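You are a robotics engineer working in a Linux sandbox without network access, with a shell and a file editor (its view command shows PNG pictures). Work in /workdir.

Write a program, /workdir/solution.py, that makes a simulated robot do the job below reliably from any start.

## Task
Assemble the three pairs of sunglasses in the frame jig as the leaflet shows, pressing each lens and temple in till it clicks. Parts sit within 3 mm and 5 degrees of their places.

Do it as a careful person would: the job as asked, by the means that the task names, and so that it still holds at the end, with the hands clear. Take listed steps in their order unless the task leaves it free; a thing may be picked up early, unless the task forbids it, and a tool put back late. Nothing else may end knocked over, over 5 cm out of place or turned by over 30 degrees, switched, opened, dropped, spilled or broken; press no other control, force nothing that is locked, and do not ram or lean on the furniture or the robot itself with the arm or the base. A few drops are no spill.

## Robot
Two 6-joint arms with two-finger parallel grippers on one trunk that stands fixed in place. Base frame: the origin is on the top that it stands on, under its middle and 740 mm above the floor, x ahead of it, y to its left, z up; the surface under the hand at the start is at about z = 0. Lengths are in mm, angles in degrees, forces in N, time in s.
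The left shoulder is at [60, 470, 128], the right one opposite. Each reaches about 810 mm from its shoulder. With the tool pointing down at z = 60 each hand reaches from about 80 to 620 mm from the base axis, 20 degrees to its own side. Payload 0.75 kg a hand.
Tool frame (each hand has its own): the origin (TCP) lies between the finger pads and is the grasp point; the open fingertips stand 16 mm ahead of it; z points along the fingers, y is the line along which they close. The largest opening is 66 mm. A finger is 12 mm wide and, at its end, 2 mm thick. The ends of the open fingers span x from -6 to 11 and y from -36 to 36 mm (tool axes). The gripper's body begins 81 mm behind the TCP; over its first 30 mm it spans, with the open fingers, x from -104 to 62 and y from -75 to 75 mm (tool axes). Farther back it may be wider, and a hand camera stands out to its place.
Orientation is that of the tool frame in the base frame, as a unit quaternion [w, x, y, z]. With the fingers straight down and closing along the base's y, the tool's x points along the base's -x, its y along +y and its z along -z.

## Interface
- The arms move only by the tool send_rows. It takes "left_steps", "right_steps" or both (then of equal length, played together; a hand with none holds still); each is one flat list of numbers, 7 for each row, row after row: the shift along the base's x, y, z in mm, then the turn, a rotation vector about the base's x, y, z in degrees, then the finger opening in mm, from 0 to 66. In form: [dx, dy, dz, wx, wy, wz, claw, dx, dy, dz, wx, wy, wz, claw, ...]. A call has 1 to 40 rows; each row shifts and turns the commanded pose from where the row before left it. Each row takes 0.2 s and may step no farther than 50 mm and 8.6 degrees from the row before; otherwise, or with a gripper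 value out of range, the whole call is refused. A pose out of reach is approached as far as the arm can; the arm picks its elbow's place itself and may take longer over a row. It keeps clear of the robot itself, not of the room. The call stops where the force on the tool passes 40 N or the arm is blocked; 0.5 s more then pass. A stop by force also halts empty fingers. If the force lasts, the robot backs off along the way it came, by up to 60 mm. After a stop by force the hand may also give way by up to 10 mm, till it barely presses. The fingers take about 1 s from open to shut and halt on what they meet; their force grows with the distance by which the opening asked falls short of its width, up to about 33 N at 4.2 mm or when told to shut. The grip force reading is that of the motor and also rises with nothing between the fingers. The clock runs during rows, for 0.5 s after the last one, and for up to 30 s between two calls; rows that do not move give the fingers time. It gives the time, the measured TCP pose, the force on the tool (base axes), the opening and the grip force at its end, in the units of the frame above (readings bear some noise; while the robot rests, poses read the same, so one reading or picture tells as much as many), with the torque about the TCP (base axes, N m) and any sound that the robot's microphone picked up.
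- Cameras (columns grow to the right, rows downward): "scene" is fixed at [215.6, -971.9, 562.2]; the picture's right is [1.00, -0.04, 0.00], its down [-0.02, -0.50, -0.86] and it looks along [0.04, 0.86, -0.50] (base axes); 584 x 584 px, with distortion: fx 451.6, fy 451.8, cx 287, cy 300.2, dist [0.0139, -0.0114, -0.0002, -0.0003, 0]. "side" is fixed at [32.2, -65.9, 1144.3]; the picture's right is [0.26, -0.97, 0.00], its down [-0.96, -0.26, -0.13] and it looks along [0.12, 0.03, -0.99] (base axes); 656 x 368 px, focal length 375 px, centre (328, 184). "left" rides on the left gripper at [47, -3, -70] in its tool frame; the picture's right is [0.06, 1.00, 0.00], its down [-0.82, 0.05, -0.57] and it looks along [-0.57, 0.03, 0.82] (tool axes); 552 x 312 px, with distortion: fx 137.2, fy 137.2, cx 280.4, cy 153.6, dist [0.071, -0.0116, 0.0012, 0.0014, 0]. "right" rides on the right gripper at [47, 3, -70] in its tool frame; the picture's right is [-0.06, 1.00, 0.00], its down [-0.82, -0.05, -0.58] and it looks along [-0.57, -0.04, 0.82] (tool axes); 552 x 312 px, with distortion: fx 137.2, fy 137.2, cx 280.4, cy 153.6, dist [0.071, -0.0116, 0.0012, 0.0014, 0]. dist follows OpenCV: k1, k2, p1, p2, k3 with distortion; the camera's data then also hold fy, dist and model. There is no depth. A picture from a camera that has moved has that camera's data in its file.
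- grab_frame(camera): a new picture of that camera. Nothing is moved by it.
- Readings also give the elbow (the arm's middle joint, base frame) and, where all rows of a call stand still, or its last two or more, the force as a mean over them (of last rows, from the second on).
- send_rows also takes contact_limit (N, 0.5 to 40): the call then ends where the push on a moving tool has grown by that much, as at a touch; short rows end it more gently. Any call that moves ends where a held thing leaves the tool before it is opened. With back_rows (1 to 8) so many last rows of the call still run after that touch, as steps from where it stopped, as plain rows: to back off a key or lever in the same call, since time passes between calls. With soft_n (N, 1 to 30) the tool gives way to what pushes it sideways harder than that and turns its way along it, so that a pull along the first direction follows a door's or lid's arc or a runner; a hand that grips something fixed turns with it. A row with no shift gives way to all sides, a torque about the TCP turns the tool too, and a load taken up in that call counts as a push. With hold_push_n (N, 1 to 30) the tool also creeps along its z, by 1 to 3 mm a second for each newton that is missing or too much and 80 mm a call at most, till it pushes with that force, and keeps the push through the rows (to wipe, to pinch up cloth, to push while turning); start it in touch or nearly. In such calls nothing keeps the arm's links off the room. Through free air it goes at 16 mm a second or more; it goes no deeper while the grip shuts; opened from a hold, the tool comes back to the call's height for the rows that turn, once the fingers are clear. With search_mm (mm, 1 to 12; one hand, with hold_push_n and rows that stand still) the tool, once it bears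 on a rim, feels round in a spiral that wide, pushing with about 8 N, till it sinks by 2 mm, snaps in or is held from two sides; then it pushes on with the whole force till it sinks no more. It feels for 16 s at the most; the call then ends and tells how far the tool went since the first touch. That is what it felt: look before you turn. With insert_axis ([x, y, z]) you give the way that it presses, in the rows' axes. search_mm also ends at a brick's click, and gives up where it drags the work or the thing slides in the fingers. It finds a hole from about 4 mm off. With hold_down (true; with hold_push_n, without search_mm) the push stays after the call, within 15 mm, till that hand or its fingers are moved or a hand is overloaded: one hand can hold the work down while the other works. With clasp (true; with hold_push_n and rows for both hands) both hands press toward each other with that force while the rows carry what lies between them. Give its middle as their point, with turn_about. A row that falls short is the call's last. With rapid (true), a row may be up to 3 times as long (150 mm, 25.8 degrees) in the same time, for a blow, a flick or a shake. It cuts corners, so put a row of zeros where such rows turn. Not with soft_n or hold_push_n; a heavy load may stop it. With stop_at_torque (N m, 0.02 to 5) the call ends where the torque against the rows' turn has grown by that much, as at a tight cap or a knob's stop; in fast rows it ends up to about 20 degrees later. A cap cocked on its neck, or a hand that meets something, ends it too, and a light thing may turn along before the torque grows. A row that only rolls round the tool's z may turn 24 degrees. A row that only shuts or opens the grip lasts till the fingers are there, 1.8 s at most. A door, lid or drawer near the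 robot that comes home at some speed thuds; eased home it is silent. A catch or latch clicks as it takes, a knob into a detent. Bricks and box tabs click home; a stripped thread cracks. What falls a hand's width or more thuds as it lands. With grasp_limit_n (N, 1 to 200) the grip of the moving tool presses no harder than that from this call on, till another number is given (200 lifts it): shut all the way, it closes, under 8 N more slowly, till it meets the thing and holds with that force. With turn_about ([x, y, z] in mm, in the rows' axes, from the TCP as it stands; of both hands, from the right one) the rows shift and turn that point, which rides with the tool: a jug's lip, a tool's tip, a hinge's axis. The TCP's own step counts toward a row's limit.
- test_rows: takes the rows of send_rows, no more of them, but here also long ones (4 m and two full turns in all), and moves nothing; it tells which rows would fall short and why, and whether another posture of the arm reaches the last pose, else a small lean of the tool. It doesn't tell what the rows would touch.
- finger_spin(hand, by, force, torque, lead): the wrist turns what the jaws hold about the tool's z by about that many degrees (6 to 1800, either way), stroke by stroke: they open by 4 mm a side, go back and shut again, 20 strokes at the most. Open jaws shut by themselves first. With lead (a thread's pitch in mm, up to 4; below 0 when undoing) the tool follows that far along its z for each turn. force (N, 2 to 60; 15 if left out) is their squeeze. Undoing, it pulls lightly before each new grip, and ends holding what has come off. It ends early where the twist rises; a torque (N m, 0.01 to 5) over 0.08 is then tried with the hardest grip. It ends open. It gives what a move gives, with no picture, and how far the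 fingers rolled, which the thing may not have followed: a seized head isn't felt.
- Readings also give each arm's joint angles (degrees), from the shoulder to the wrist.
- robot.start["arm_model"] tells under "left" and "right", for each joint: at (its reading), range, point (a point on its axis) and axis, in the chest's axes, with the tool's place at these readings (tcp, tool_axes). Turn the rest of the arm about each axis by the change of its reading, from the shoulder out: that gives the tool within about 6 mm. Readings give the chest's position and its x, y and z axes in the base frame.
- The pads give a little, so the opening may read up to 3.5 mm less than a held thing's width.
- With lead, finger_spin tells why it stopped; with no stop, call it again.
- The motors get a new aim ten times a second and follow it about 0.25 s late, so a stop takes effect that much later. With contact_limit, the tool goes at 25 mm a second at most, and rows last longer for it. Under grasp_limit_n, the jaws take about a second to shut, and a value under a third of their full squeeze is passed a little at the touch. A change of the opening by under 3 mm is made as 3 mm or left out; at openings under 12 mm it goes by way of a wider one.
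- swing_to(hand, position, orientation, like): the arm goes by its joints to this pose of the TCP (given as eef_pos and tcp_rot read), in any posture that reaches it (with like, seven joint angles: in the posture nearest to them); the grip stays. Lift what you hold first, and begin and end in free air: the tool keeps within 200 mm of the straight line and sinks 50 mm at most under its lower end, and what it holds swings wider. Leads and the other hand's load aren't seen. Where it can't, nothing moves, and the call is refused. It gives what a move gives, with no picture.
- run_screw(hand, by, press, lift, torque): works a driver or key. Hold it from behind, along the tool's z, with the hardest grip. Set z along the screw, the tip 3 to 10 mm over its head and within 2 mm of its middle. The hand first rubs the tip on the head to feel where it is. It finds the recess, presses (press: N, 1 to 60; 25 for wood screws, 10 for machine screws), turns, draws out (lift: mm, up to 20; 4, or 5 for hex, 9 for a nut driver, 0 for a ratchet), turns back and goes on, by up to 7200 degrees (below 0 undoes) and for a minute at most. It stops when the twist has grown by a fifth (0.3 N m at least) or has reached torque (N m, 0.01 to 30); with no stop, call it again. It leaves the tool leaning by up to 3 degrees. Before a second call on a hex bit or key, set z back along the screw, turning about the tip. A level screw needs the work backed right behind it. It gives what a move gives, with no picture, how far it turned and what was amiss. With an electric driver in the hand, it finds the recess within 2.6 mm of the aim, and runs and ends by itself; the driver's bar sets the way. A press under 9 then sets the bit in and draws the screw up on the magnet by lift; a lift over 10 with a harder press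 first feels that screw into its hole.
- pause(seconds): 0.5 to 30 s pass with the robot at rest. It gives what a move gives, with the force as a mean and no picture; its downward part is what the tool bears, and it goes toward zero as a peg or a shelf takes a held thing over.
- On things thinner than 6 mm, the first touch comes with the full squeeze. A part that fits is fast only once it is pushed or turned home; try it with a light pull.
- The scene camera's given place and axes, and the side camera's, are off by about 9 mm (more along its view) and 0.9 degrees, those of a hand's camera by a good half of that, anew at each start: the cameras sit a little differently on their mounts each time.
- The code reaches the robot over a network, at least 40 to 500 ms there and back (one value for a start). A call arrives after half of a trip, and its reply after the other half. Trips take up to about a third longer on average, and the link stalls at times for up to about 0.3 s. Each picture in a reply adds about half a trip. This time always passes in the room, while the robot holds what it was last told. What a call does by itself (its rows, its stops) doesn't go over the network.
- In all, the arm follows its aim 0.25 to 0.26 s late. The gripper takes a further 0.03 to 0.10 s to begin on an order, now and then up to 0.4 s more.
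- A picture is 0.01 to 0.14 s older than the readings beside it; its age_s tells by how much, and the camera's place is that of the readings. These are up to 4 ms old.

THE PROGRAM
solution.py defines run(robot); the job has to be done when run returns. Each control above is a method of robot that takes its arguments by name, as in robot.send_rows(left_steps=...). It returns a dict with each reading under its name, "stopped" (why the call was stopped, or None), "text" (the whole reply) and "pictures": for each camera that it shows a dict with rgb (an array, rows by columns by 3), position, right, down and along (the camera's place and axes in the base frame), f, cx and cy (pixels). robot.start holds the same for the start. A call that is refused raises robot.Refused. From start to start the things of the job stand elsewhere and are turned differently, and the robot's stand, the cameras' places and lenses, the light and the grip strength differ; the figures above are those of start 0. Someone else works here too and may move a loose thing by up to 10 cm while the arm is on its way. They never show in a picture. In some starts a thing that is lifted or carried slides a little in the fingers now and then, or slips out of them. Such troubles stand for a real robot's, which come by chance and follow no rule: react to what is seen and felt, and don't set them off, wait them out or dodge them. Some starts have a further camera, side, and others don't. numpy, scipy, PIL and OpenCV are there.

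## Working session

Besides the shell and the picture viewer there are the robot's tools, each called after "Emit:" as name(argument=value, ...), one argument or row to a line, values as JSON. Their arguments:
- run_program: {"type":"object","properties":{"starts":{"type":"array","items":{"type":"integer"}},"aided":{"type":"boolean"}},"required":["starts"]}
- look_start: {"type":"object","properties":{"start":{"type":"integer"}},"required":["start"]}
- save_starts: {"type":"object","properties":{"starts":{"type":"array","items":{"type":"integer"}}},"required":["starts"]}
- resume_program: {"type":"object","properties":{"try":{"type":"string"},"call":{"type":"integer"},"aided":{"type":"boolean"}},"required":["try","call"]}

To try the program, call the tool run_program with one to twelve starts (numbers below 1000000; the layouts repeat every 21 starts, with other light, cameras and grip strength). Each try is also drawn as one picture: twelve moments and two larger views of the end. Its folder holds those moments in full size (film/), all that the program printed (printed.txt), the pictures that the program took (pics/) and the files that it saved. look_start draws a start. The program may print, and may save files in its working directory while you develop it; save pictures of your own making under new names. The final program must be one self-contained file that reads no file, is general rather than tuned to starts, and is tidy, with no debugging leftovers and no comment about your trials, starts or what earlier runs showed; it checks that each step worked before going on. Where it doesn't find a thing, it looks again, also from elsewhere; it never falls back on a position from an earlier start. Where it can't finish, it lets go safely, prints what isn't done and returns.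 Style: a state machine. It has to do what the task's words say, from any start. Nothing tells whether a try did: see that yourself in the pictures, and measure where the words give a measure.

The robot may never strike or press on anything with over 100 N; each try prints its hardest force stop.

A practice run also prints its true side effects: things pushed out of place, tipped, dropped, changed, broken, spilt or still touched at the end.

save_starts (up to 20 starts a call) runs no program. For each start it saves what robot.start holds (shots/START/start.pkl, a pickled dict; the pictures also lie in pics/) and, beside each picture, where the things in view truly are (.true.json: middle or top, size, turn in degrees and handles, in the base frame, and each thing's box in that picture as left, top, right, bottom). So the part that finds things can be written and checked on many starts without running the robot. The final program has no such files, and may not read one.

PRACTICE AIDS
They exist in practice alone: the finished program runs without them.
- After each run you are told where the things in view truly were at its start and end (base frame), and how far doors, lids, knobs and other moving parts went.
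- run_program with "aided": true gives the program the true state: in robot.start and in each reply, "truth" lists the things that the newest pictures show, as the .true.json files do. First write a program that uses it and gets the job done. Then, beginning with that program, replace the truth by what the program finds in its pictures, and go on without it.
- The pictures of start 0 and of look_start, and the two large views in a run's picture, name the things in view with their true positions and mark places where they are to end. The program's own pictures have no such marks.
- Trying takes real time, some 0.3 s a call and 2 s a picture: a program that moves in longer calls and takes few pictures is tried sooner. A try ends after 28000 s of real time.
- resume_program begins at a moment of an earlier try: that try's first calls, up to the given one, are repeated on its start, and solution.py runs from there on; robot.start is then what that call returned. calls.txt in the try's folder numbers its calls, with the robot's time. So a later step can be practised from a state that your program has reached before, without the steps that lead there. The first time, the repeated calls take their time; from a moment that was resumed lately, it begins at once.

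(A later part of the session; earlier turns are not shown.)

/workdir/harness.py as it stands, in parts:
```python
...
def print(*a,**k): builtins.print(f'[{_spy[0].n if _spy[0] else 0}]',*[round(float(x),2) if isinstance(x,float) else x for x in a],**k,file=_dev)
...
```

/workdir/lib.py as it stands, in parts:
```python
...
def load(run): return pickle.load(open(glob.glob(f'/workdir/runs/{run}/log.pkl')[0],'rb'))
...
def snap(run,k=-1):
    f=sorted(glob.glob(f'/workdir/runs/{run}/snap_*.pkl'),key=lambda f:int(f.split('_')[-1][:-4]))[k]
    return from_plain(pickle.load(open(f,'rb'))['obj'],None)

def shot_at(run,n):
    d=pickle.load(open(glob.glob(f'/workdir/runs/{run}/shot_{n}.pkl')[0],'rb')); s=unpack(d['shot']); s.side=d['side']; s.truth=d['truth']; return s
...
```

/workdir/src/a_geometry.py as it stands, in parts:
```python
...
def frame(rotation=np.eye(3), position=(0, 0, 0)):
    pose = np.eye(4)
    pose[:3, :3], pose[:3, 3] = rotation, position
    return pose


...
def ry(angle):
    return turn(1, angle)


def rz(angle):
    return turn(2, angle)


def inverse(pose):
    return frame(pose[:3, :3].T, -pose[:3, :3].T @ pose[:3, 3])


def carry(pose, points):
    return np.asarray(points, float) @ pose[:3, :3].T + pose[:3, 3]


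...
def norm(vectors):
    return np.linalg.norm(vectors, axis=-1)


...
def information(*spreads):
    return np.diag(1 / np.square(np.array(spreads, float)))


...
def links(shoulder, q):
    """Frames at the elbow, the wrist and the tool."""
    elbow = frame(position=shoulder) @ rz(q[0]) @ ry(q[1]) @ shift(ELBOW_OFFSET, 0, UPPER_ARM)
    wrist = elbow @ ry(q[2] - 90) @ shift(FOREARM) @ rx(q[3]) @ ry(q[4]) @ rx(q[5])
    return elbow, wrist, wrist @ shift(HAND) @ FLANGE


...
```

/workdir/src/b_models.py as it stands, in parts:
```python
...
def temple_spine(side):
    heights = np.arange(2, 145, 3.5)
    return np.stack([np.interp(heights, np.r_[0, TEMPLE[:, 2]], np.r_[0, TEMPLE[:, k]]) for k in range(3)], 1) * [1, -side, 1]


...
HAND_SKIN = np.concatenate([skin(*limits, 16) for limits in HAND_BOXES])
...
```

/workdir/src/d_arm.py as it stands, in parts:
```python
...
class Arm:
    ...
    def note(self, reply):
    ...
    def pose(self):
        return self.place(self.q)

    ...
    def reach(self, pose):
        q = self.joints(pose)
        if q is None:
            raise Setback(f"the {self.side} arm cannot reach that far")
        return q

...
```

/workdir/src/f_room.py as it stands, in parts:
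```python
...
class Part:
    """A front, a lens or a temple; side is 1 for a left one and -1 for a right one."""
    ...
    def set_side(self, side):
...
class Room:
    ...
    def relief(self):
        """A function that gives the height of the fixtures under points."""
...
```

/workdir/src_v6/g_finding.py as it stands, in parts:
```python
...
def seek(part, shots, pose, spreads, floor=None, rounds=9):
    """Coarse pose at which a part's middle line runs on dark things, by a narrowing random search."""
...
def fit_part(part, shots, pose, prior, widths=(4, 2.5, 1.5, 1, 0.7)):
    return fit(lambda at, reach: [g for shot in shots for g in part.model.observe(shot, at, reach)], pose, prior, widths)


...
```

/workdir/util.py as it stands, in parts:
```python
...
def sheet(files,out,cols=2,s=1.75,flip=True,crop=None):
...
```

```bash
cd /workdir; cat > t32.py <<'E'
from lib import *
for k in range(11):
    run=f'033_start{k}'; room=snap(run,0); L,R=room.arms; R.other=L; L.other=R
    log=load(run); last=0
    for e in log:
        r=e['r']
        if e['kind']=='send_rows':
            n=len(list(e['kw'].values())[0])//7; dt=r['t']-last
            keys=[x for x in r if not x.startswith(('left','right','chest')) and x not in ('t','text','stopped','truth')]
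            extra=[l for l in r['text'].split('\n') if not l.startswith(('t:','left_','right_','chest'))]
            if dt<0.2*n or extra: print(k,e['n'],n,round(dt,1),keys,'|'.join(extra)[:330])
        last=r['t']
E
python t32.py; grep -n -E '^(79|80|81|82|83|84|85)' runs/033_start1/calls.txt | cut -c1-200
```

```text
0 3 4 1.3 [] right joints allow a turn about the tool's z of: [160.0, -180.0]
0 6 9 2.8 [] left joints allow a turn about the tool's z of: [170.0, -170.0]
0 8 8 2.5 [] left joints allow a turn about the tool's z of: [110.0, -230.0]
0 10 10 2.7 [] left joints allow a turn about the tool's z of: [50.0, -290.0]
0 12 11 3.3 [] left joints allow a turn about the tool's z of: [200.0, -150.0]
0 14 9 2.8 [] left joints allow a turn about the tool's z of: [260.0, -80.0]
0 16 7 2.2 [] left joints allow a turn about the tool's z of: [210.0, -130.0]
0 18 9 2.6 [] left joints allow a turn about the tool's z of: [160.0, -180.0]
0 20 5 2.5 [] left joints allow a turn about the tool's z of: [150.0, -200.0]
0 22 7 2.1 [] left joints allow a turn about the tool's z of: [120.0, -230.0]
0 24 4 1.5 [] left joints allow a turn about the tool's z of: [120.0, -230.0]
0 26 7 2.0 [] left joints allow a turn about the tool's z of: [140.0, -200.0]
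0 28 5 1.7 [] left joints allow a turn about the tool's z of: [120.0, -220.0]
0 30 7 2.1 [] left joints allow a turn about the tool's z of: [100.0, -240.0]
0 32 13 3.3 [] left joints allow a turn about the tool's z of: [180.0, -160.0]
0 35 13 3.7 [] right joints allow a turn about the tool's z of: [170.0, -170.0]
0 37 8 2.5 [] right joints allow a turn about the tool's z of: [230.0, -110.0]
0 39 10 2.7 [] right joints allow a turn about the tool's z of: [290.0, -60.0]
0 41 11 3.0 [] right joints allow a turn about the tool's z of: [140.0, -200.0]
0 43 9 2.6 [] right joints allow a turn about the tool's z of: [80.0, -260.0]
0 45 7 2.1 [] right joints allow a turn about the tool's z of: [130.0, -220.0]
0 47 9 2.7 [] right joints allow a turn about the tool's z of: [180.0, -160.0]
0 49 5 2.6 [] right joints allow a turn about the tool's z of: [190.0, -150.0]
0 51 7 2.0 [] right joints allow a turn about the tool's z of: [220.0, -120.0]
0 53 4 1.5 [] right joints allow a turn about the tool's z of: [220.0, -120.0]
0 55 7 2.1 [] right joints allow a turn about the tool's z of: [200.0, -140.0]
0 57 5 1.7 [] right joints allow a turn about the tool's z of: [220.0, -130.0]
0 59 7 2.0 [] right joints allow a turn about the tool's z of: [240.0, -110.0]
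0 61 5 1.7 [] right joints allow a turn about the tool's z of: [250.0, -90.0]
0 63 7 2.1 [] right joints allow a turn about the tool's z of: [250.0, -100.0]
0 65 6 19.1 [] right joints allow a turn about the tool's z of: [270.0, -70.0]
0 67 29 6.5 [] right joints allow a turn about the tool's z of: [30.0, -310.0]
0 69 37 8.1 ['the right wrist leant on something, up to 24 N'] right joints allow a turn about the tool's z of: [320.0, -20.0]|the right wrist leant on something, up to 24 N
0 71 6 1.9 ['the right wrist leant on something, up to 21 N'] right joints allow a turn about the tool's z of: [300.0, -50.0]|the right wrist leant on something, up to 21 N
0 73 6 2.2 [] right joints allow a turn about the tool's z of: [320.0, -20.0]
0 75 29 6.5 [] right joints allow a turn about the tool's z of: [70.0, -270.0]
0 77 8 2.3 [] right joints allow a turn about the tool's z of: [20.0, -220.0]
0 79 3 1.3 [] right joints allow a turn about the tool's z of: [40.0, -300.0]
0 81 10 2.9 [] right joints allow a turn about the tool's z of: [90.0, -250.0]
0 83 35 7.7 [] right joints allow a turn about the tool's z of: [300.0, -40.0]
0 85 7 2.1 [] right joints allow a turn about the tool's z of: [320.0, -20.0]
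0 87 31 6.9 [] right joints allow a turn about the tool's z of: [110.0, -230.0]
0 89 4 1.7 [] right joints allow a turn about the tool's z of: [110.0, -240.0]
0 91 26 5.9 [] right joints allow a turn about the tool's z of: [300.0, -40.0]
0 93 7 2.0 [] right joints allow a turn about the tool's z of: [280.0, -60.0]
0 95 26 5.9 [] right joints allow a turn about the tool's z of: [120.0, -220.0]
0 97 18 4.5 [] right joints allow a turn about the tool's z of: [60.0, -290.0]
0 99 9 2.5 [] right joints allow a turn about the tool's z of: [10.0, -330.0]
0 101 6 1.9 [] right joints allow a turn about the tool's z of: [30.0, -310.0]
0 103 31 6.9 [] right joints allow a turn about the tool's z of: [210.0, -30.0]
0 105 6 2.1 [] right joints allow a turn about the tool's z of: [280.0, -70.0]
0 107 7 2.1 [] right joints allow a turn about the tool's z of: [220.0, -130.0]
0 109 27 6.1 [] right joints allow a turn about the tool's z of: [20.0, -320.0]
0 111 3 1.3 [] right joints allow a turn about the tool's z of: [20.0, -320.0]
0 113 9 2.7 [] right joints allow a turn about the tool's z of: [50.0, -290.0]
0 115 28 6.2 [] right joints allow a turn about the tool's z of: [280.0, -60.0]
0 117 9 2.7 [] right joints allow a turn about the tool's z of: [240.0, -100.0]
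0 119 9 2.5 [] right joints allow a turn about the tool's z of: [290.0, -50.0]
0 121 20 4.7 [] right joints allow a turn about the tool's z of: [160.0, -180.0]
0 123 12 3.2 [] left joints allow a turn about the tool's z of: [260.0, -80.0]
0 125 10 2.6 [] left joints allow a turn about the tool's z of: [280.0, -60.0]
0 127 20 4.9 [] left joints allow a turn about the tool's z of: [150.0, -190.0]
0 129 22 5.1 [] left joints allow a turn about the tool's z of: [320.0, -20.0]
0 131 15 3.7 [] left joints allow a turn about the tool's z of: [180.0, -160.0]
1 3 4 1.5 [] right joints allow a turn about the tool's z of: [160.0, -180.0]
1 6 13 4.1 [] left joints allow a turn about the tool's z of: [170.0, -170.0]
1 8 8 2.8 [] left joints allow a turn about the tool's z of: [110.0, -230.0]
1 10 11 3.4 [] left joints allow a turn about the tool's z of: [60.0, -290.0]
1 12 11 3.3 [] left joints allow a turn about the tool's z of: [200.0, -150.0]
1 14 9 3.0 [] left joints allow a turn about the tool's z of: [260.0, -90.0]
1 16 7 2.6 [] left joints allow a turn about the tool's z of: [210.0, -130.0]
1 18 9 3.0 [] left joints allow a turn about the tool's z of: [160.0, -180.0]
1 20 5 2.9 [] left joints allow a turn about the tool's z of: [150.0, -190.0]
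1 22 7 2.4 [] left joints allow a turn about the tool's z of: [120.0, -220.0]
1 24 4 1.8 [] left joints allow a turn about the tool's z of: [120.0, -220.0]
1 26 7 2.4 [] left joints allow a turn about the tool's z of: [140.0, -200.0]
1 28 5 2.0 [] left joints allow a turn about the tool's z of: [130.0, -220.0]
1 30 7 2.5 [] left joints allow a turn about the tool's z of: [110.0, -240.0]
1 32 13 3.7 [] left joints allow a turn about the tool's z of: [180.0, -160.0]
1 35 11 3.7 [] right joints allow a turn about the tool's z of: [180.0, -170.0]
1 37 8 2.9 [] right joints allow a turn about the tool's z of: [230.0, -110.0]
1 39 10 3.2 [] right joints allow a turn about the tool's z of: [290.0, -50.0]
1 41 11 3.4 [] right joints allow a turn about the tool's z of: [150.0, -200.0]
1 43 9 3.1 [] right joints allow a turn about the tool's z of: [80.0, -260.0]
1 45 7 2.6 [] right joints allow a turn about the tool's z of: [130.0, -210.0]
1 47 9 3.0 [] right joints allow a turn about the tool's z of: [180.0, -160.0]
1 49 5 3.1 [] right joints allow a turn about the tool's z of: [200.0, -150.0]
1 51 7 2.4 [] right joints allow a turn about the tool's z of: [220.0, -120.0]
1 53 4 2.0 [] right joints allow a turn about the tool's z of: [230.0, -110.0]
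1 55 7 2.4 [] right joints allow a turn about the tool's z of: [210.0, -140.0]
1 57 5 2.0 [] right joints allow a turn about the tool's z of: [230.0, -110.0]
1 59 7 2.4 [] right joints allow a turn about the tool's z of: [240.0, -100.0]
1 61 4 1.9 [] right joints allow a turn about the tool's z of: [260.0, -80.0]
1 63 7 2.4 [] right joints allow a turn about the tool's z of: [260.0, -80.0]
1 65 10 19.4 [] right joints allow a turn about the tool's z of: [270.0, -70.0]
1 67 11 3.2 [] right joints allow a turn about the tool's z of: [290.0, -50.0]
1 69 10 3.1 [] right joints allow a turn about the tool's z of: [320.0, -30.0]
1 71 39 8.9 [] right joints allow a turn about the tool's z of: [40.0, -300.0]
1 73 37 8.7 [] right joints allow a turn about the tool's z of: [310.0, -40.0]
1 75 21 2.3 [] right hand out of reach, approached as far as the arm can: row 6 (row 6: the arm would meet the robot's body; short by 3.0 mm and 8.0 degrees)|right joints allow a turn about the tool's z of: [0.0, -20.0]
1 77 16 1.2 [] right hand out of reach, approached as far as the arm can: row 1 (row 1: the arm would meet the robot's body; short by 4.0 mm and 7.0 degrees)|right joints allow a turn about the tool's z of: [0.0, -20.0]
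1 79 6 1.3 [] right hand out of reach, approached as far as the arm can: row 1 (row 1: the arm would meet the robot's body; short by 12.0 mm and 8.0 degrees)|right joints allow a turn about the tool's z of: [0.0, -20.0]
1 81 33 2.1 [] right hand out of reach, approached as far as the arm can: row 4 (row 4: the arm would meet the robot's body; short by 2.0 mm and 5.0 degrees)|right joints allow a turn about the tool's z of: [0.0, -60.0]
1 83 40 5.9 [] right hand out of reach, approached as far as the arm can: row 24 (row 24: the arm would meet the robot's body; short by 4.0 mm and 7.0 degrees)|right joints allow a turn about the tool's z of: [0.0, -40.0]
1 84 2 0.9 [] right hand out of reach, approached as far as the arm can: row 1 (row 1: the arm would meet the robot's body; short by 4.0 mm and 8.0 degrees)|right joints allow a turn about the tool's z of: [0.0, -40.0]
2 3 5 1.7 [] right joints allow a turn about the tool's z of: [160.0, -180.0]
2 6 9 3.0 [] left joints allow a turn about the tool's z of: [170.0, -170.0]
2 8 8 2.7 [] left joints allow a turn about the tool's z of: [110.0, -240.0]
2 10 9 2.6 [] left joints allow a turn about the tool's z of: [50.0, -290.0]
2 12 10 2.9 [] left joints allow a turn about the tool's z of: [200.0, -150.0]
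2 14 9 2.7 [] left joints allow a turn about the tool's z of: [260.0, -80.0]
2 16 7 2.4 [] left joints allow a turn about the tool's z of: [210.0, -130.0]
2 18 9 2.7 [] left joints allow a turn about the tool's z of: [160.0, -190.0]
2 20 5 2.6 [] left joints allow a turn about the tool's z of: [150.0, -200.0]
2 22 7 2.3 [] left joints allow a turn about the tool's z of: [110.0, -230.0]
2 24 4 1.6 [] left joints allow a turn about the tool's z of: [120.0, -230.0]
2 26 7 2.2 [] left joints allow a turn about the tool's z of: [140.0, -200.0]
2 28 5 1.9 [] left joints allow a turn about the tool's z of: [120.0, -220.0]
2 30 7 2.2 [] left joints allow a turn about the tool's z of: [100.0, -240.0]
2 32 13 3.5 [] left joints allow a turn about the tool's z of: [180.0, -160.0]
2 35 13 4.1 [] right joints allow a turn about the tool's z of: [170.0, -170.0]
2 37 8 2.6 [] right joints allow a turn about the tool's z of: [230.0, -110.0]
2 39 10 2.9 [] right joints allow a turn about the tool's z of: [290.0, -50.0]
2 41 11 3.1 [] right joints allow a turn about the tool's z of: [140.0, -200.0]
2 43 9 2.7 [] right joints allow a turn about the tool's z of: [90.0, -260.0]
2 45 7 2.4 [] right joints allow a turn about the tool's z of: [130.0, -210.0]
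2 47 9 3.0 [] right joints allow a turn about the tool's z of: [180.0, -160.0]
2 49 5 2.6 [] right joints allow a turn about the tool's z of: [200.0, -150.0]
2 51 7 2.2 [] right joints allow a turn about the tool's z of: [220.0, -120.0]
2 53 4 1.6 [] right joints allow a turn about the tool's z of: [230.0, -120.0]
2 55 7 2.2 [] right joints allow a turn about the tool's z of: [200.0, -140.0]
2 57 5 1.9 [] right joints allow a turn about the tool's z of: [220.0, -120.0]
2 59 7 2.3 [] right joints allow a turn about the tool's z of: [240.0, -100.0]
2 61 5 1.8 [] right joints allow a turn about the tool's z of: [260.0, -90.0]
2 63 7 2.2 [] right joints allow a turn about the tool's z of: [250.0, -90.0]
2 65 6 19.0 [] right joints allow a turn about the tool's z of: [250.0, -90.0]
2 67 11 3.0 [] right joints allow a turn about the tool's z of: [310.0, -30.0]
2 69 9 2.7 [] right joints allow a turn about the tool's z of: [340.0, -10.0]
2 71 5 1.8 [] right joints allow a turn about the tool's z of: [320.0, -20.0]
2 73 7 2.5 [] right joints allow a turn about the tool's z of: [320.0, -30.0]
2 75 30 6.9 [] right joints allow a turn about the tool's z of: [70.0, -280.0]
2 77 4 1.6 [] right joints allow a turn about the tool's z of: [40.0, -300.0]
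2 79 5 1.8 [] right joints allow a turn about the tool's z of: [60.0, -280.0]
2 81 10 3.2 [] right joints allow a turn about the tool's z of: [110.0, -240.0]
2 83 28 6.5 [] right joints allow a turn about the tool's z of: [300.0, -40.0]
2 85 7 2.2 [] right joints allow a turn about the tool's z of: [280.0, -60.0]
2 87 20 4.9 [] right joints allow a turn about the tool's z of: [150.0, -190.0]
2 89 22 1.6 ['stops so far', 'stopped in row 4 (right hand)'] right joints allow a turn about the tool's z of: [150.0, -190.0]|stops so far: 1, the hardest at 40 N|stopped in row 4 (right hand): the force on the tool passed its limit at 40 N (the readings are from after the stop); the commanded pose is now the measured one
2 90 25 6.0 ['stops so far'] right joints allow a turn about the tool's z of: [220.0, -120.0]|stops so far: 1, the hardest at 40 N
2 92 9 2.6 ['stops so far'] right joints allow a turn about the tool's z of: [280.0, -60.0]|stops so far: 1, the hardest at 40 N
2 94 10 3.0 ['stops so far'] right joints allow a turn about the tool's z of: [310.0, -30.0]|stops so far: 1, the hardest at 40 N
2 96 24 5.7 ['stops so far'] right joints allow a turn about the tool's z of: [140.0, -210.0]|stops so far: 1, the hardest at 40 N
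2 98 10 2.8 ['stops so far'] right joints allow a turn about the tool's z of: [50.0, -300.0]|stops so far: 1, the hardest at 40 N
2 100 5 1.8 ['stops so far'] right joints allow a turn about the tool's z of: [40.0, -300.0]|stops so far: 1, the hardest at 40 N
2 102 10 3.0 ['stops so far'] right joints allow a turn about the tool's z of: [180.0, -170.0]|stops so far: 1, the hardest at 40 N
2 104 17 4.5 ['stops so far'] right joints allow a turn about the tool's z of: [210.0, -130.0]|stops so far: 1, the hardest at 40 N
2 106 8 2.4 ['stops so far'] right joints allow a turn about the tool's z of: [240.0, -110.0]|stops so far: 1, the hardest at 40 N
2 108 14 3.7 ['stops so far'] right joints allow a turn about the tool's z of: [160.0, -180.0]|stops so far: 1, the hardest at 40 N
2 110 8 2.5 ['stops so far'] left joints allow a turn about the tool's z of: [200.0, -140.0]|stops so far: 1, the hardest at 40 N
2 112 21 5.0 ['stops so far'] left joints allow a turn about the tool's z of: [30.0, -310.0]|stops so far: 1, the hardest at 40 N
2 114 10 3.1 ['stops so far'] left joints allow a turn about the tool's z of: [100.0, -250.0]|stops so far: 1, the hardest at 40 N
2 116 10 2.8 ['stops so far'] left joints allow a turn about the tool's z of: [50.0, -300.0]|stops so far: 1, the hardest at 40 N
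2 118 18 4.4 ['stops so far'] left joints allow a turn about the tool's z of: [180.0, -160.0]|stops so far: 1, the hardest at 40 N
3 3 3 1.4 [] right joints allow a turn about the tool's z of: [160.0, -180.0]
3 6 13 4.1 [] left joints allow a turn about the tool's z of: [170.0, -170.0]
< truncated lines 166-486 >
...w a turn about the tool's z of: [210.0, -130.0]
8 18 9 3.5 [] left joints allow a turn about the tool's z of: [160.0, -180.0]
8 20 5 3.4 [] left joints allow a turn about the tool's z of: [150.0, -190.0]
8 22 7 2.8 [] left joints allow a turn about the tool's z of: [130.0, -220.0]
8 24 4 2.2 [] left joints allow a turn about the tool's z of: [120.0, -220.0]
8 26 7 2.8 [] left joints allow a turn about the tool's z of: [140.0, -200.0]
8 28 5 2.4 [] left joints allow a turn about the tool's z of: [120.0, -220.0]
8 30 7 2.8 [] left joints allow a turn about the tool's z of: [100.0, -240.0]
8 32 12 3.8 [] left joints allow a turn about the tool's z of: [180.0, -160.0]
8 35 13 4.3 [] right joints allow a turn about the tool's z of: [170.0, -170.0]
8 37 8 3.2 [] right joints allow a turn about the tool's z of: [230.0, -120.0]
8 39 10 3.4 [] right joints allow a turn about the tool's z of: [280.0, -60.0]
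8 41 10 3.5 [] right joints allow a turn about the tool's z of: [140.0, -200.0]
8 43 9 3.4 [] right joints allow a turn about the tool's z of: [80.0, -260.0]
8 45 7 3.0 [] right joints allow a turn about the tool's z of: [130.0, -220.0]
8 47 9 3.3 [] right joints allow a turn about the tool's z of: [180.0, -160.0]
8 49 5 3.4 [] right joints allow a turn about the tool's z of: [190.0, -150.0]
8 51 7 2.8 [] right joints allow a turn about the tool's z of: [220.0, -120.0]
8 53 4 2.2 [] right joints allow a turn about the tool's z of: [220.0, -120.0]
8 55 7 2.8 [] right joints allow a turn about the tool's z of: [200.0, -140.0]
8 57 5 2.4 [] right joints allow a turn about the tool's z of: [220.0, -130.0]
8 59 7 2.8 [] right joints allow a turn about the tool's z of: [230.0, -110.0]
8 61 5 2.4 [] right joints allow a turn about the tool's z of: [250.0, -90.0]
8 63 7 2.9 [] right joints allow a turn about the tool's z of: [250.0, -100.0]
8 65 7 19.2 [] right joints allow a turn about the tool's z of: [280.0, -60.0]
8 67 26 6.6 [] right joints allow a turn about the tool's z of: [60.0, -280.0]
8 69 6 2.6 [] right joints allow a turn about the tool's z of: [50.0, -290.0]
8 71 9 3.3 [] right joints allow a turn about the tool's z of: [20.0, -320.0]
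8 73 14 4.4 [] right joints allow a turn about the tool's z of: [110.0, -230.0]
8 75 31 7.6 [] right joints allow a turn about the tool's z of: [320.0, -20.0]
8 77 13 4.0 [] right joints allow a turn about the tool's z of: [290.0, -50.0]
8 79 6 2.6 [] right joints allow a turn about the tool's z of: [270.0, -70.0]
8 81 25 6.6 [] right joints allow a turn about the tool's z of: [80.0, -260.0]
8 83 29 7.3 [] right joints allow a turn about the tool's z of: [300.0, -40.0]
8 85 8 3.0 [] right joints allow a turn about the tool's z of: [300.0, -50.0]
8 87 29 7.2 [] right joints allow a turn about the tool's z of: [60.0, -290.0]
8 89 14 4.4 [] right joints allow a turn about the tool's z of: [140.0, -210.0]
8 91 7 2.8 [] right joints allow a turn about the tool's z of: [210.0, -140.0]
8 93 17 4.8 [] right joints allow a turn about the tool's z of: [300.0, -40.0]
8 95 23 6.1 [] right joints allow a turn about the tool's z of: [150.0, -190.0]
8 97 11 3.8 [] right joints allow a turn about the tool's z of: [190.0, -160.0]
8 99 21 5.7 [] right joints allow a turn about the tool's z of: [10.0, -330.0]
8 101 27 6.9 [] right joints allow a turn about the tool's z of: [40.0, -20.0]
8 103 6 2.6 [] right joints allow a turn about the tool's z of: [210.0, -130.0]
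8 105 12 4.0 [] right joints allow a turn about the tool's z of: [170.0, -180.0]
8 107 21 5.6 [] right joints allow a turn about the tool's z of: [320.0, -20.0]
8 109 40 9.5 [] right joints allow a turn about the tool's z of: [10.0, -330.0]
8 110 2 1.3 [] right joints allow a turn about the tool's z of: [10.0, -330.0]
8 112 6 2.6 [] right joints allow a turn about the tool's z of: [10.0, -330.0]
8 114 6 2.8 [] right joints allow a turn about the tool's z of: [30.0, -310.0]
8 116 10 3.4 [] right joints allow a turn about the tool's z of: [30.0, -310.0]
8 118 15 4.4 [] right joints allow a turn about the tool's z of: [160.0, -180.0]
8 120 15 4.1 [] left joints allow a turn about the tool's z of: [230.0, -120.0]
8 122 24 6.2 [] left joints allow a turn about the tool's z of: [50.0, -290.0]
8 124 16 4.8 [] left joints allow a turn about the tool's z of: [140.0, -200.0]
8 126 13 4.0 [] left joints allow a turn about the tool's z of: [60.0, -280.0]
8 128 10 3.6 [] left joints allow a turn about the tool's z of: [120.0, -220.0]
8 130 11 3.7 [] left joints allow a turn about the tool's z of: [40.0, -300.0]
8 132 21 5.7 [] left joints allow a turn about the tool's z of: [180.0, -160.0]
9 3 5 1.9 [] right joints allow a turn about the tool's z of: [160.0, -180.0]
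9 6 9 3.5 [] left joints allow a turn about the tool's z of: [170.0, -170.0]
9 8 8 3.2 [] left joints allow a turn about the tool's z of: [110.0, -240.0]
9 10 10 3.4 [] left joints allow a turn about the tool's z of: [50.0, -290.0]
9 12 11 3.5 [] left joints allow a turn about the tool's z of: [190.0, -150.0]
9 14 9 3.2 [] left joints allow a turn about the tool's z of: [260.0, -90.0]
9 16 7 2.7 [] left joints allow a turn about the tool's z of: [210.0, -130.0]
9 18 9 3.2 [] left joints allow a turn about the tool's z of: [160.0, -190.0]
9 20 5 3.2 [] left joints allow a turn about the tool's z of: [140.0, -200.0]
9 22 7 2.7 [] left joints allow a turn about the tool's z of: [110.0, -230.0]
9 24 4 2.1 [] left joints allow a turn about the tool's z of: [110.0, -230.0]
9 26 7 2.7 [] left joints allow a turn about the tool's z of: [140.0, -210.0]
9 28 5 2.3 [] left joints allow a turn about the tool's z of: [120.0, -220.0]
9 30 7 2.6 [] left joints allow a turn about the tool's z of: [100.0, -240.0]
9 32 13 4.0 [] left joints allow a turn about the tool's z of: [180.0, -160.0]
9 35 13 4.3 [] right joints allow a turn about the tool's z of: [170.0, -170.0]
9 37 8 3.1 [] right joints allow a turn about the tool's z of: [230.0, -110.0]
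9 39 10 3.6 [] right joints allow a turn about the tool's z of: [290.0, -60.0]
9 41 11 3.7 [] right joints allow a turn about the tool's z of: [140.0, -200.0]
9 43 9 3.2 [] right joints allow a turn about the tool's z of: [80.0, -260.0]
9 45 7 2.9 [] right joints allow a turn about the tool's z of: [130.0, -210.0]
9 47 9 3.3 [] right joints allow a turn about the tool's z of: [180.0, -160.0]
9 49 5 3.3 [] right joints allow a turn about the tool's z of: [190.0, -150.0]
9 51 7 2.7 [] right joints allow a turn about the tool's z of: [220.0, -120.0]
9 53 4 2.0 [] right joints allow a turn about the tool's z of: [220.0, -120.0]
9 55 7 2.8 [] right joints allow a turn about the tool's z of: [200.0, -140.0]
9 57 5 2.2 [] right joints allow a turn about the tool's z of: [220.0, -120.0]
9 59 7 2.7 [] right joints allow a turn about the tool's z of: [240.0, -100.0]
9 61 4 2.1 [] right joints allow a turn about the tool's z of: [250.0, -90.0]
9 63 7 2.7 [] right joints allow a turn about the tool's z of: [250.0, -90.0]
9 65 7 20.0 [] right joints allow a turn about the tool's z of: [240.0, -110.0]
9 67 22 5.7 [] right joints allow a turn about the tool's z of: [40.0, -300.0]
9 69 6 2.4 [] right joints allow a turn about the tool's z of: [10.0, -330.0]
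9 71 5 2.3 [] right joints allow a turn about the tool's z of: [20.0, -320.0]
9 73 17 4.9 [] right joints allow a turn about the tool's z of: [10.0, -330.0]
9 75 29 7.1 [] right joints allow a turn about the tool's z of: [220.0, -120.0]
9 77 9 3.2 [] right joints allow a turn about the tool's z of: [280.0, -70.0]
9 79 3 1.9 [] right joints allow a turn about the tool's z of: [250.0, -90.0]
9 81 20 5.6 [] right joints allow a turn about the tool's z of: [210.0, -130.0]
9 83 23 5.9 [] right joints allow a turn about the tool's z of: [30.0, -320.0]
9 85 6 2.4 [] right joints allow a turn about the tool's z of: [20.0, -320.0]
9 87 33 8.0 [] right joints allow a turn about the tool's z of: [120.0, -30.0]
9 89 20 5.5 [] right joints allow a turn about the tool's z of: [320.0, -20.0]
9 91 9 3.1 [] right joints allow a turn about the tool's z of: [320.0, -20.0]
9 93 6 2.5 [] right joints allow a turn about the tool's z of: [330.0, -10.0]
9 95 23 5.9 [] right joints allow a turn about the tool's z of: [330.0, -20.0]
9 97 20 5.5 [] right joints allow a turn about the tool's z of: [120.0, -220.0]
9 99 13 3.9 [] right joints allow a turn about the tool's z of: [70.0, -270.0]
9 101 29 7.1 [] right joints allow a turn about the tool's z of: [270.0, -80.0]
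9 103 22 5.7 [] right joints allow a turn about the tool's z of: [110.0, -230.0]
9 105 25 6.5 [] right joints allow a turn about the tool's z of: [300.0, -40.0]
9 107 32 7.7 [] right joints allow a turn about the tool's z of: [60.0, -280.0]
9 109 13 3.9 [] right joints allow a turn about the tool's z of: [50.0, -290.0]
9 111 5 2.3 [] right joints allow a turn about the tool's z of: [60.0, -280.0]
9 113 14 4.3 [] right joints allow a turn about the tool's z of: [40.0, -300.0]
9 115 25 6.3 [] right joints allow a turn about the tool's z of: [260.0, -80.0]
9 117 17 4.7 [] right joints allow a turn about the tool's z of: [160.0, -180.0]
9 119 11 3.2 [] left joints allow a turn about the tool's z of: [260.0, -80.0]
9 121 11 3.5 [] left joints allow a turn about the tool's z of: [290.0, -50.0]
9 123 12 3.9 [] left joints allow a turn about the tool's z of: [190.0, -160.0]
9 125 24 6.1 [] left joints allow a turn about the tool's z of: [0.0, -340.0]
9 127 23 6.1 [] left joints allow a turn about the tool's z of: [140.0, -200.0]
9 129 8 3.0 [] left joints allow a turn about the tool's z of: [100.0, -250.0]
9 131 13 4.0 [] left joints allow a turn about the tool's z of: [180.0, -160.0]
10 3 4 1.6 [] right joints allow a turn about the tool's z of: [160.0, -180.0]
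10 6 9 3.2 [] left joints allow a turn about the tool's z of: [170.0, -170.0]
10 8 8 2.9 [] left joints allow a turn about the tool's z of: [100.0, -240.0]
10 10 10 3.2 [] left joints allow a turn about the tool's z of: [50.0, -290.0]
10 12 11 3.3 [] left joints allow a turn about the tool's z of: [190.0, -150.0]
10 14 9 3.1 [] left joints allow a turn about the tool's z of: [260.0, -90.0]
10 16 7 2.6 [] left joints allow a turn about the tool's z of: [210.0, -140.0]
10 18 9 3.0 [] left joints allow a turn about the tool's z of: [150.0, -190.0]
10 20 5 3.1 [] left joints allow a turn about the tool's z of: [140.0, -200.0]
10 22 7 2.5 [] left joints allow a turn about the tool's z of: [110.0, -230.0]
10 24 4 1.9 [] left joints allow a turn about the tool's z of: [110.0, -230.0]
10 26 7 2.4 [] left joints allow a turn about the tool's z of: [130.0, -210.0]
10 28 5 2.1 [] left joints allow a turn about the tool's z of: [120.0, -230.0]
10 30 7 2.6 [] left joints allow a turn about the tool's z of: [100.0, -240.0]
10 32 13 3.6 [] left joints allow a turn about the tool's z of: [180.0, -160.0]
10 35 13 4.3 [] right joints allow a turn about the tool's z of: [170.0, -170.0]
10 37 8 2.8 [] right joints allow a turn about the tool's z of: [230.0, -110.0]
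10 39 10 3.2 [] right joints allow a turn about the tool's z of: [290.0, -60.0]
10 41 10 3.2 [] right joints allow a turn about the tool's z of: [150.0, -200.0]
10 43 9 3.0 [] right joints allow a turn about the tool's z of: [90.0, -260.0]
10 45 7 2.6 [] right joints allow a turn about the tool's z of: [130.0, -210.0]
10 47 9 3.0 [] right joints allow a turn about the tool's z of: [180.0, -160.0]
10 49 5 3.1 [] right joints allow a turn about the tool's z of: [200.0, -150.0]
10 51 7 2.7 [] right joints allow a turn about the tool's z of: [220.0, -130.0]
10 53 4 1.9 [] right joints allow a turn about the tool's z of: [230.0, -120.0]
10 55 7 2.4 [] right joints allow a turn about the tool's z of: [200.0, -140.0]
10 57 5 2.1 [] right joints allow a turn about the tool's z of: [220.0, -120.0]
10 59 7 2.5 [] right joints allow a turn about the tool's z of: [240.0, -100.0]
10 61 5 2.0 [] right joints allow a turn about the tool's z of: [260.0, -90.0]
10 63 7 2.5 [] right joints allow a turn about the tool's z of: [250.0, -90.0]
10 65 6 19.8 [] right joints allow a turn about the tool's z of: [220.0, -120.0]
10 67 24 6.0 [] right joints allow a turn about the tool's z of: [40.0, -310.0]
10 69 9 2.8 [] right joints allow a turn about the tool's z of: [10.0, -340.0]
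10 71 38 8.8 [] right joints allow a turn about the tool's z of: [320.0, -20.0]
10 73 7 2.6 [] right joints allow a turn about the tool's z of: [270.0, -70.0]
10 75 22 5.6 [] right joints allow a turn about the tool's z of: [80.0, -260.0]
10 77 4 1.8 [] right joints allow a turn about the tool's z of: [60.0, -280.0]
10 79 9 3.0 [] right joints allow a turn about the tool's z of: [10.0, -330.0]
10 81 8 2.9 [] right joints allow a turn about the tool's z of: [40.0, -300.0]
10 83 28 6.8 [] right joints allow a turn about the tool's z of: [310.0, -30.0]
10 85 6 2.2 [] right joints allow a turn about the tool's z of: [300.0, -50.0]
10 87 11 3.3 [] right joints allow a turn about the tool's z of: [200.0, -150.0]
10 89 10 3.2 [] right joints allow a turn about the tool's z of: [190.0, -150.0]
10 91 10 3.1 [] right joints allow a turn about the tool's z of: [270.0, -70.0]
10 93 5 2.1 [] right joints allow a turn about the tool's z of: [280.0, -70.0]
10 95 31 7.3 [] right joints allow a turn about the tool's z of: [40.0, -310.0]
10 97 19 5.0 [] right joints allow a turn about the tool's z of: [130.0, -210.0]
10 99 22 5.5 [] right joints allow a turn about the tool's z of: [320.0, -30.0]
10 101 9 2.9 [] right joints allow a turn about the tool's z of: [340.0, 0.0]
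10 103 7 2.5 [] right joints allow a turn about the tool's z of: [330.0, -10.0]
10 105 14 4.0 [] right joints allow a turn about the tool's z of: [270.0, -70.0]
10 107 11 3.3 [] right joints allow a turn about the tool's z of: [290.0, -60.0]
10 109 5 2.1 [] right joints allow a turn about the tool's z of: [290.0, -60.0]
10 111 33 7.7 [] right joints allow a turn about the tool's z of: [40.0, -300.0]
10 113 5 2.3 [] right joints allow a turn about the tool's z of: [20.0, -320.0]
10 115 25 6.1 [] right joints allow a turn about the tool's z of: [230.0, -110.0]
10 117 14 3.9 [] right joints allow a turn about the tool's z of: [160.0, -180.0]
10 119 13 3.5 [] left joints allow a turn about the tool's z of: [280.0, -70.0]
10 121 11 3.3 [] left joints allow a turn about the tool's z of: [280.0, -60.0]
10 123 9 3.1 [] left joints allow a turn about the tool's z of: [230.0, -120.0]
10 125 23 5.7 [] left joints allow a turn about the tool's z of: [40.0, -310.0]
10 127 7 2.7 [] left joints allow a turn about the tool's z of: [30.0, -310.0]
10 129 9 2.9 [] left joints allow a turn about the tool's z of: [10.0, -340.0]
10 131 24 5.9 [] left joints allow a turn about the tool's z of: [180.0, -160.0]
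79:79 133.7 s send_rows
80:80 133.9 s grab_frame
81:81 135.8 s send_rows
82:82 136.0 s grab_frame
83:83 141.7 s send_rows
84:84 142.6 s send_rows
85:85 142.8 s grab_frame
```

```bash
cd /workdir; python - <<'E'
import cv2,numpy as np
from util import sheet
ims=[cv2.imread(f'shots/{k}/pics/'+[f for f in sorted(__import__("os").listdir(f"shots/{k}/pics")) if f.endswith('scene.png')][0])[100:584,:] for k in range(21)]
ims=[cv2.putText(cv2.resize(i,None,fx=.55,fy=.55,interpolation=cv2.INTER_AREA),str(k),(5,22),0,.7,(0,255,255),2) for k,i in enumerate(ims)]
import os
if os.path.exists('v/a.png'): os.remove('v/a.png')
sheet(ims,'v/a.png',6,1,False)
E
```

```text
(no output)
```

View /workdir/v/a.png

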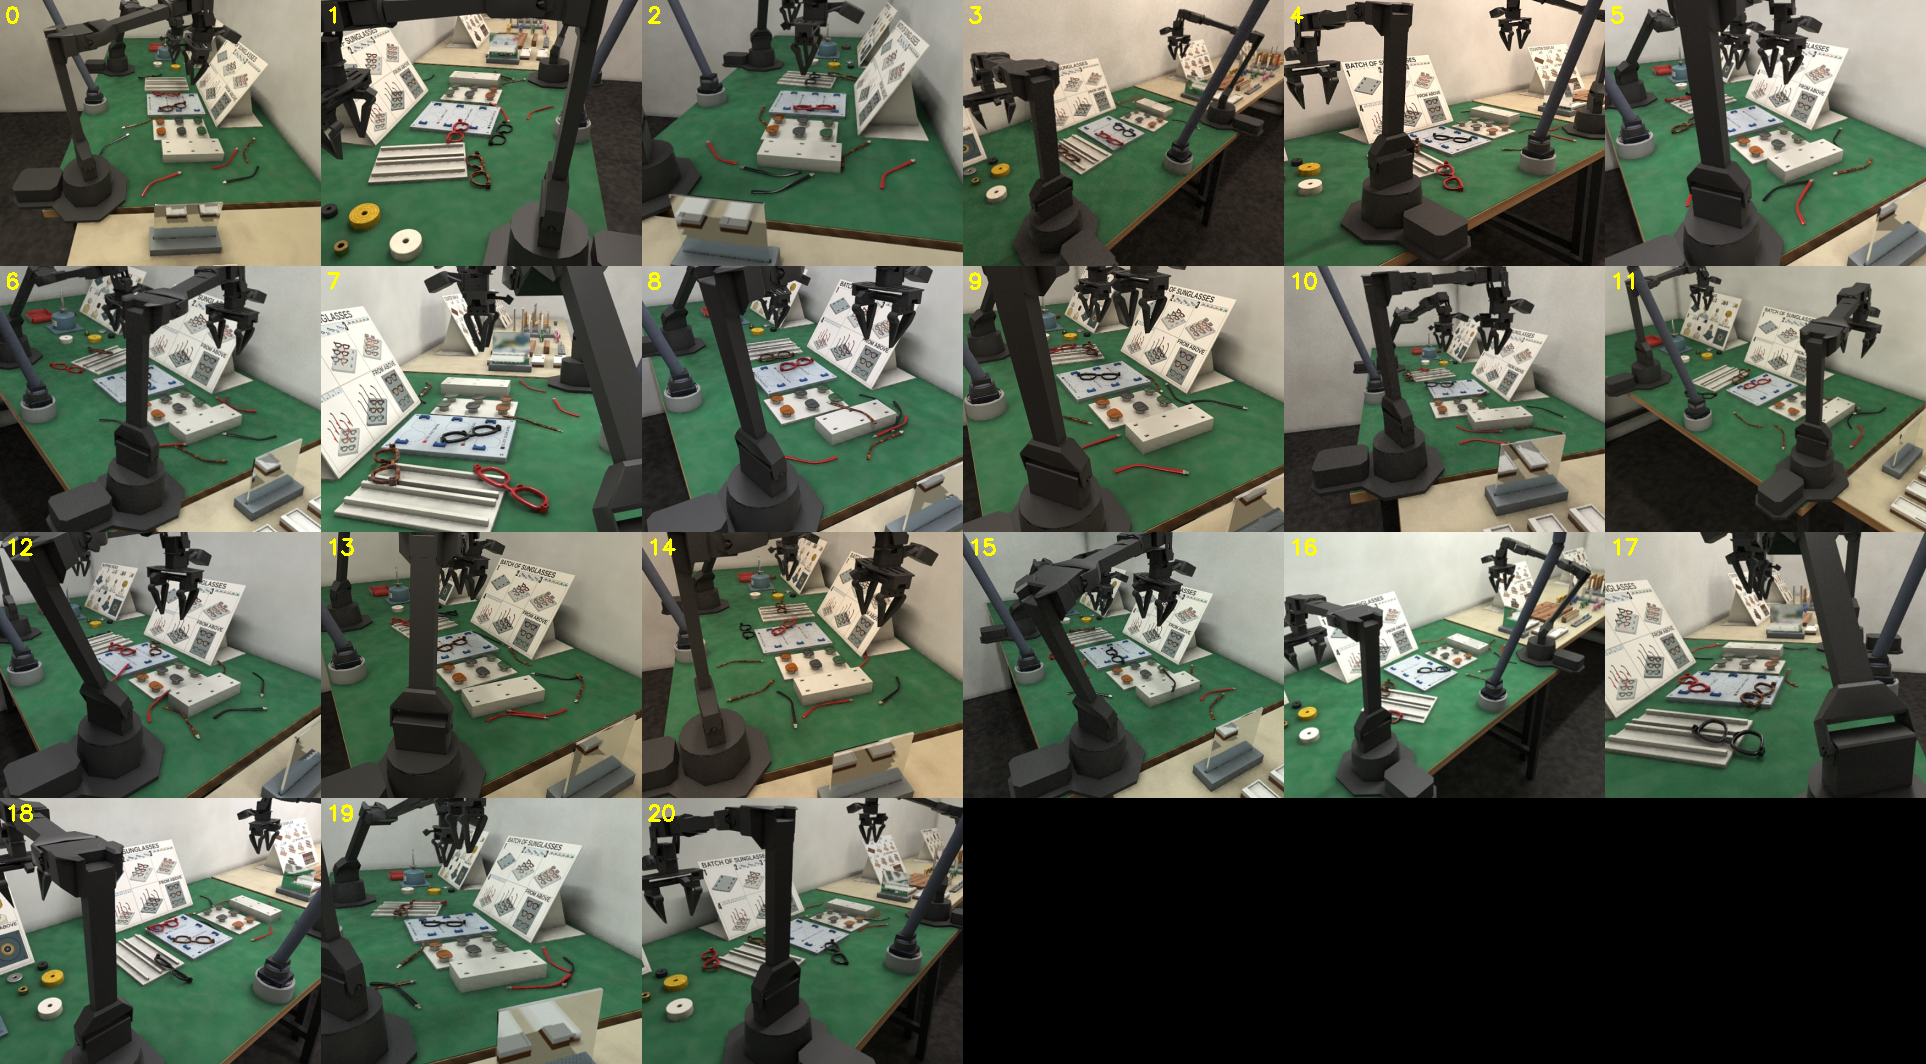

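```bash
cd /workdir; cat > t32.py <<'E'
from lib import *
import re
for k in range(11):
    run=f'033_start{k}'; room=snap(run,0); L,R=room.arms; R.other=L; L.other=R
    log=load(run); last=0; first=True
    for e in log:
        r=e['r']
        if e['kind']=='send_rows':
            m=re.search(r'out of reach.*',r['text']); lim=re.search(r'right joints allow.*\[(.*),(.*)\]',r['text'])
            tight=lim and abs(float(lim[1])-float(lim[2]))<320
            if (m and first) or (tight and not m):
                first=first and not m
                R.note(r); q=R.q; el,wr,tool=links(R.shoulder,q+R.offsets)
                U=frame(position=R.shoulder)@rz(q[0])@ry(q[1]); P=carry(inverse(U)@tool,HAND_SKIN); P=P[(P[:,2]>-0)&(P[:,2]<300)]
                d=norm(P[:,:2]); B=carry(tool,HAND_SKIN)-R.shoulder; r2=norm(B[:,:2])
                print(k,e['n'],q,lim[1],lim[2],m[0][45:110] if m else '', 'upper',P[d.argmin()] if len(P) else None,'base',B[r2.argmin()].round(),round(r2.min()))
        last=r['t']
E
python t32.py; python - <<'E'
import json,glob
for k in (0,5,12):
    f=glob.glob(f'/workdir/shots/{k}/pics/*scene.true.json')[0]; d=json.load(open(f))
    print(k,[(t.get('name'),) for t in (d if isinstance(d,list) else d.get('things'))][:30] if k==0 else '')
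E
```

```text
0 77 [ 58.49  -1.97 149.42 -50.77  70.88 149.84] 20.0  -220.0  upper [ 95.81 -56.99   6.13] base [ 90.  65. -35.] 110
0 103 [  32.83   -4.48  151.49   54.12   65.69 -144.8 ] 210.0  -30.0  upper [102.07  65.47  11.1 ] base [ 77.  85. -28.] 115
1 75 [ 16.01 -18.55 147.17   7.51  60.73 -87.76] 0.0  -20.0 n: row 6 (row 6: the arm would meet the robot's body; short by 3. upper [112.32 -10.67   2.04] base [100.  21.   8.] 102
4 85 [ 86.72  -1.95 148.06 -44.6   71.26 145.6 ] 30.0  -230.0  upper [108.63 -59.02   7.65] base [ 59. 108. -22.] 123
4 91 [ 61.29 -35.35 158.81  22.03  42.17 -50.88] 180.0  -120.0  upper [122.85  12.05  10.87] base [ 37.  72. 125.] 81
4 97 [ 92.84   2.41 141.61 -27.06  81.86 155.55] 20.0  0.0 n: row 3 (row 3: the arm would meet the robot's body; short by 29 upper [116.41 -16.06   8.27] base [ 10. 117.   3.] 118
5 83 [ -21.06   -2.09  147.77   53.97   68.07 -145.17] 220.0  -30.0  upper [124.61  53.9    5.33] base [135.  -4.  -2.] 135
5 85 [  -4.2   -24.28  158.75   57.23   40.31 -104.7 ] 170.0  -70.0  upper [126.7   -0.05  10.65] base [100. -24.  87.] 102
6 95 [ 22.15 -11.41 142.2   17.85  73.24  39.3 ] 130.0  -140.0 n: row 14 (row 14: the arm would meet the robot's body; short by  upper [113.4   -8.3    0.17] base [106.  34.  23.] 111
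7 71 [ 14.34 -37.13 158.8    8.86  38.96 -25.94] 70.0  -30.0  upper [123.09  22.33   9.91] base [ 70.  36. 127.] 79
7 87 [118.28  -3.29 148.63 -61.08  62.49 140.6 ] 30.0  -220.0  upper [126.25 -67.2    4.11] base [-27. 134. -24.] 136
8 101 [ 24.59 -39.01 159.87  17.83  41.96 -34.99] 40.0  -20.0  upper [119.23  16.52  11.39] base [ 61.  37. 129.] 72
9 87 [   5.     -9.54  157.17   65.17   62.74 -140.76] 120.0  -30.0  upper [88.75 80.62  6.36] base [ 86.  51. -26.] 100
0 [('black sunglass front',), ('brown sunglass front',), ('red sunglass front',), ('green left-hand lens',), ('green right-hand lens',), ('orange left-hand lens',), ('orange right-hand lens',), ('grey left-hand lens',), ('grey right-hand lens',), ('black left-hand plug-in temple',), ('black right-hand plug-in temple',), ('brown left-hand plug-in temple',), ('brown right-hand plug-in temple',), ('red left-hand plug-in temple',), ('red right-hand plug-in temple',), ('front rest',)]
5 
12 
```

```bash
cd /workdir; cat > t33.py <<'E'
from lib import *
import re,sys
def cases(run):
    room=snap(run,0); txt=open(f'runs/{run}/dev.txt').read(); L,R=room.arms
    for k,ids in re.findall(r'part (\d) \[(.*)\]',txt):
        p=room.parts[int(k)]
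        if p.kind!='temple' or not ids: continue
        S=[shot_at(run,int(n)) for n in ids.split(',')]
        mid=carry(inverse(R.mount),carry(p.pose,p.spine).mean(0))
        T=[t for s in S for t in s.truth if 'temple' in t['name']]
        key=lambda t:t.get('middle',t.get('top'))
        t=min(T,key=lambda t:norm(np.array(key(t))[:2]-mid[:2])+(0 if t['name'].split()[0]==colour(p) else 30))
        yield room,p,S,t,norm(np.array(key(t))[:2]-mid[:2])
def colour(p):
    r,g,b=np.median(p.tints,0); return 'black' if r<1.06*g else 'red' if r>1.62*g else 'brown'
def twin(pose,side):
    """pose of the other-handed temple that lies closest"""
    a,b=carry(pose,temple_spine(side)),temple_spine(-side)
    rot=Rotation.align_vectors(a-a.mean(0),b-b.mean(0))[0].as_matrix(); return frame(rot,a.mean(0)-rot@b.mean(0))
if __name__=='__main__':
  for k in map(int,sys.argv[1:]):
    for room,p,S,t,d in cases(f'033_start{k}'):
        side=1 if 'left' in t['name'] else -1; out={}
        p.set_side(-1); coarse=seek(p,S,p.pose,np.array([3,3,3,4,4,3.]),room.relief())[0]
        f=fit_part(p,S,coarse,information(4,4,4,5,5,5),(3,2,1,.7))
        for s in (-1,1):
            q=Part('temple',None,s); P=f.pose if s==-1 else twin(f.pose,-1)
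            out[s]=fit_part(q,S,P,information(4,4,4,5,5,5),(2,1,.7,.5,.5))
        a,b=out[side],out[-side]; Z=carry(a.pose,temple_spine(side))[:,2]
        print(k,t['name'][:12],colour(p),round(d),len(S),'face',int(np.sign(a.pose[2,1])),'true %.3f other %.3f diff %.3f'%(a.score,b.score,a.score-b.score),a.count,'z',Z[[0,10,20,30,40]],'roll',np.degrees(np.arcsin(a.pose[2,0])).round(1))
E
(python t33.py 0 1 2 3 4 > /tmp/a.txt &  python t33.py 5 6 7 8 9 10 > /tmp/b.txt; wait); cat /tmp/a.txt /tmp/b.txt
```

```text
Traceback (most recent call last):
  File "/workdir/t33.py", line 22, in <module>
    for room,p,S,t,d in cases(f'033_start{k}'):
                        ~~~~~^^^^^^^^^^^^^^^^^
  File "/workdir/t33.py", line 12, in cases
    t=min(T,key=lambda t:norm(np.array(key(t))[:2]-mid[:2])+(0 if t['name'].split()[0]==colour(p) else 30))
  File "/workdir/t33.py", line 12, in <lambda>
    t=min(T,key=lambda t:norm(np.array(key(t))[:2]-mid[:2])+(0 if t['name'].split()[0]==colour(p) else 30))
                              ~~~~~~~~~~~~~~~~^^^^
IndexError: too many indices for array: array is 0-dimensional, but 1 were indexed
Traceback (most recent call last):
  File "/workdir/t33.py", line 22, in <module>
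    for room,p,S,t,d in cases(f'033_start{k}'):
                        ~~~~~^^^^^^^^^^^^^^^^^
  File "/workdir/t33.py", line 12, in cases
    t=min(T,key=lambda t:norm(np.array(key(t))[:2]-mid[:2])+(0 if t['name'].split()[0]==colour(p) else 30))
  File "/workdir/t33.py", line 12, in <lambda>
    t=min(T,key=lambda t:norm(np.array(key(t))[:2]-mid[:2])+(0 if t['name'].split()[0]==colour(p) else 30))
                              ~~~~~~~~~~~~~~~~^^^^
IndexError: too many indices for array: array is 0-dimensional, but 1 were indexed
```

```bash
cd /workdir; python - <<'E'
from lib import *
s=shot_at('033_start0',66); print([t for t in s.truth if 'temple' in t['name']][0])
E
```

```text
{'name': 'black left-hand plug-in temple', 'centre': [110.0, -263.0, 4.0], 'size': [16.0, 41.0, 147.0], 'yaw': -69.0, 'tilt': 93, 'foot_top_z': [-13.0, 20.0]}
```

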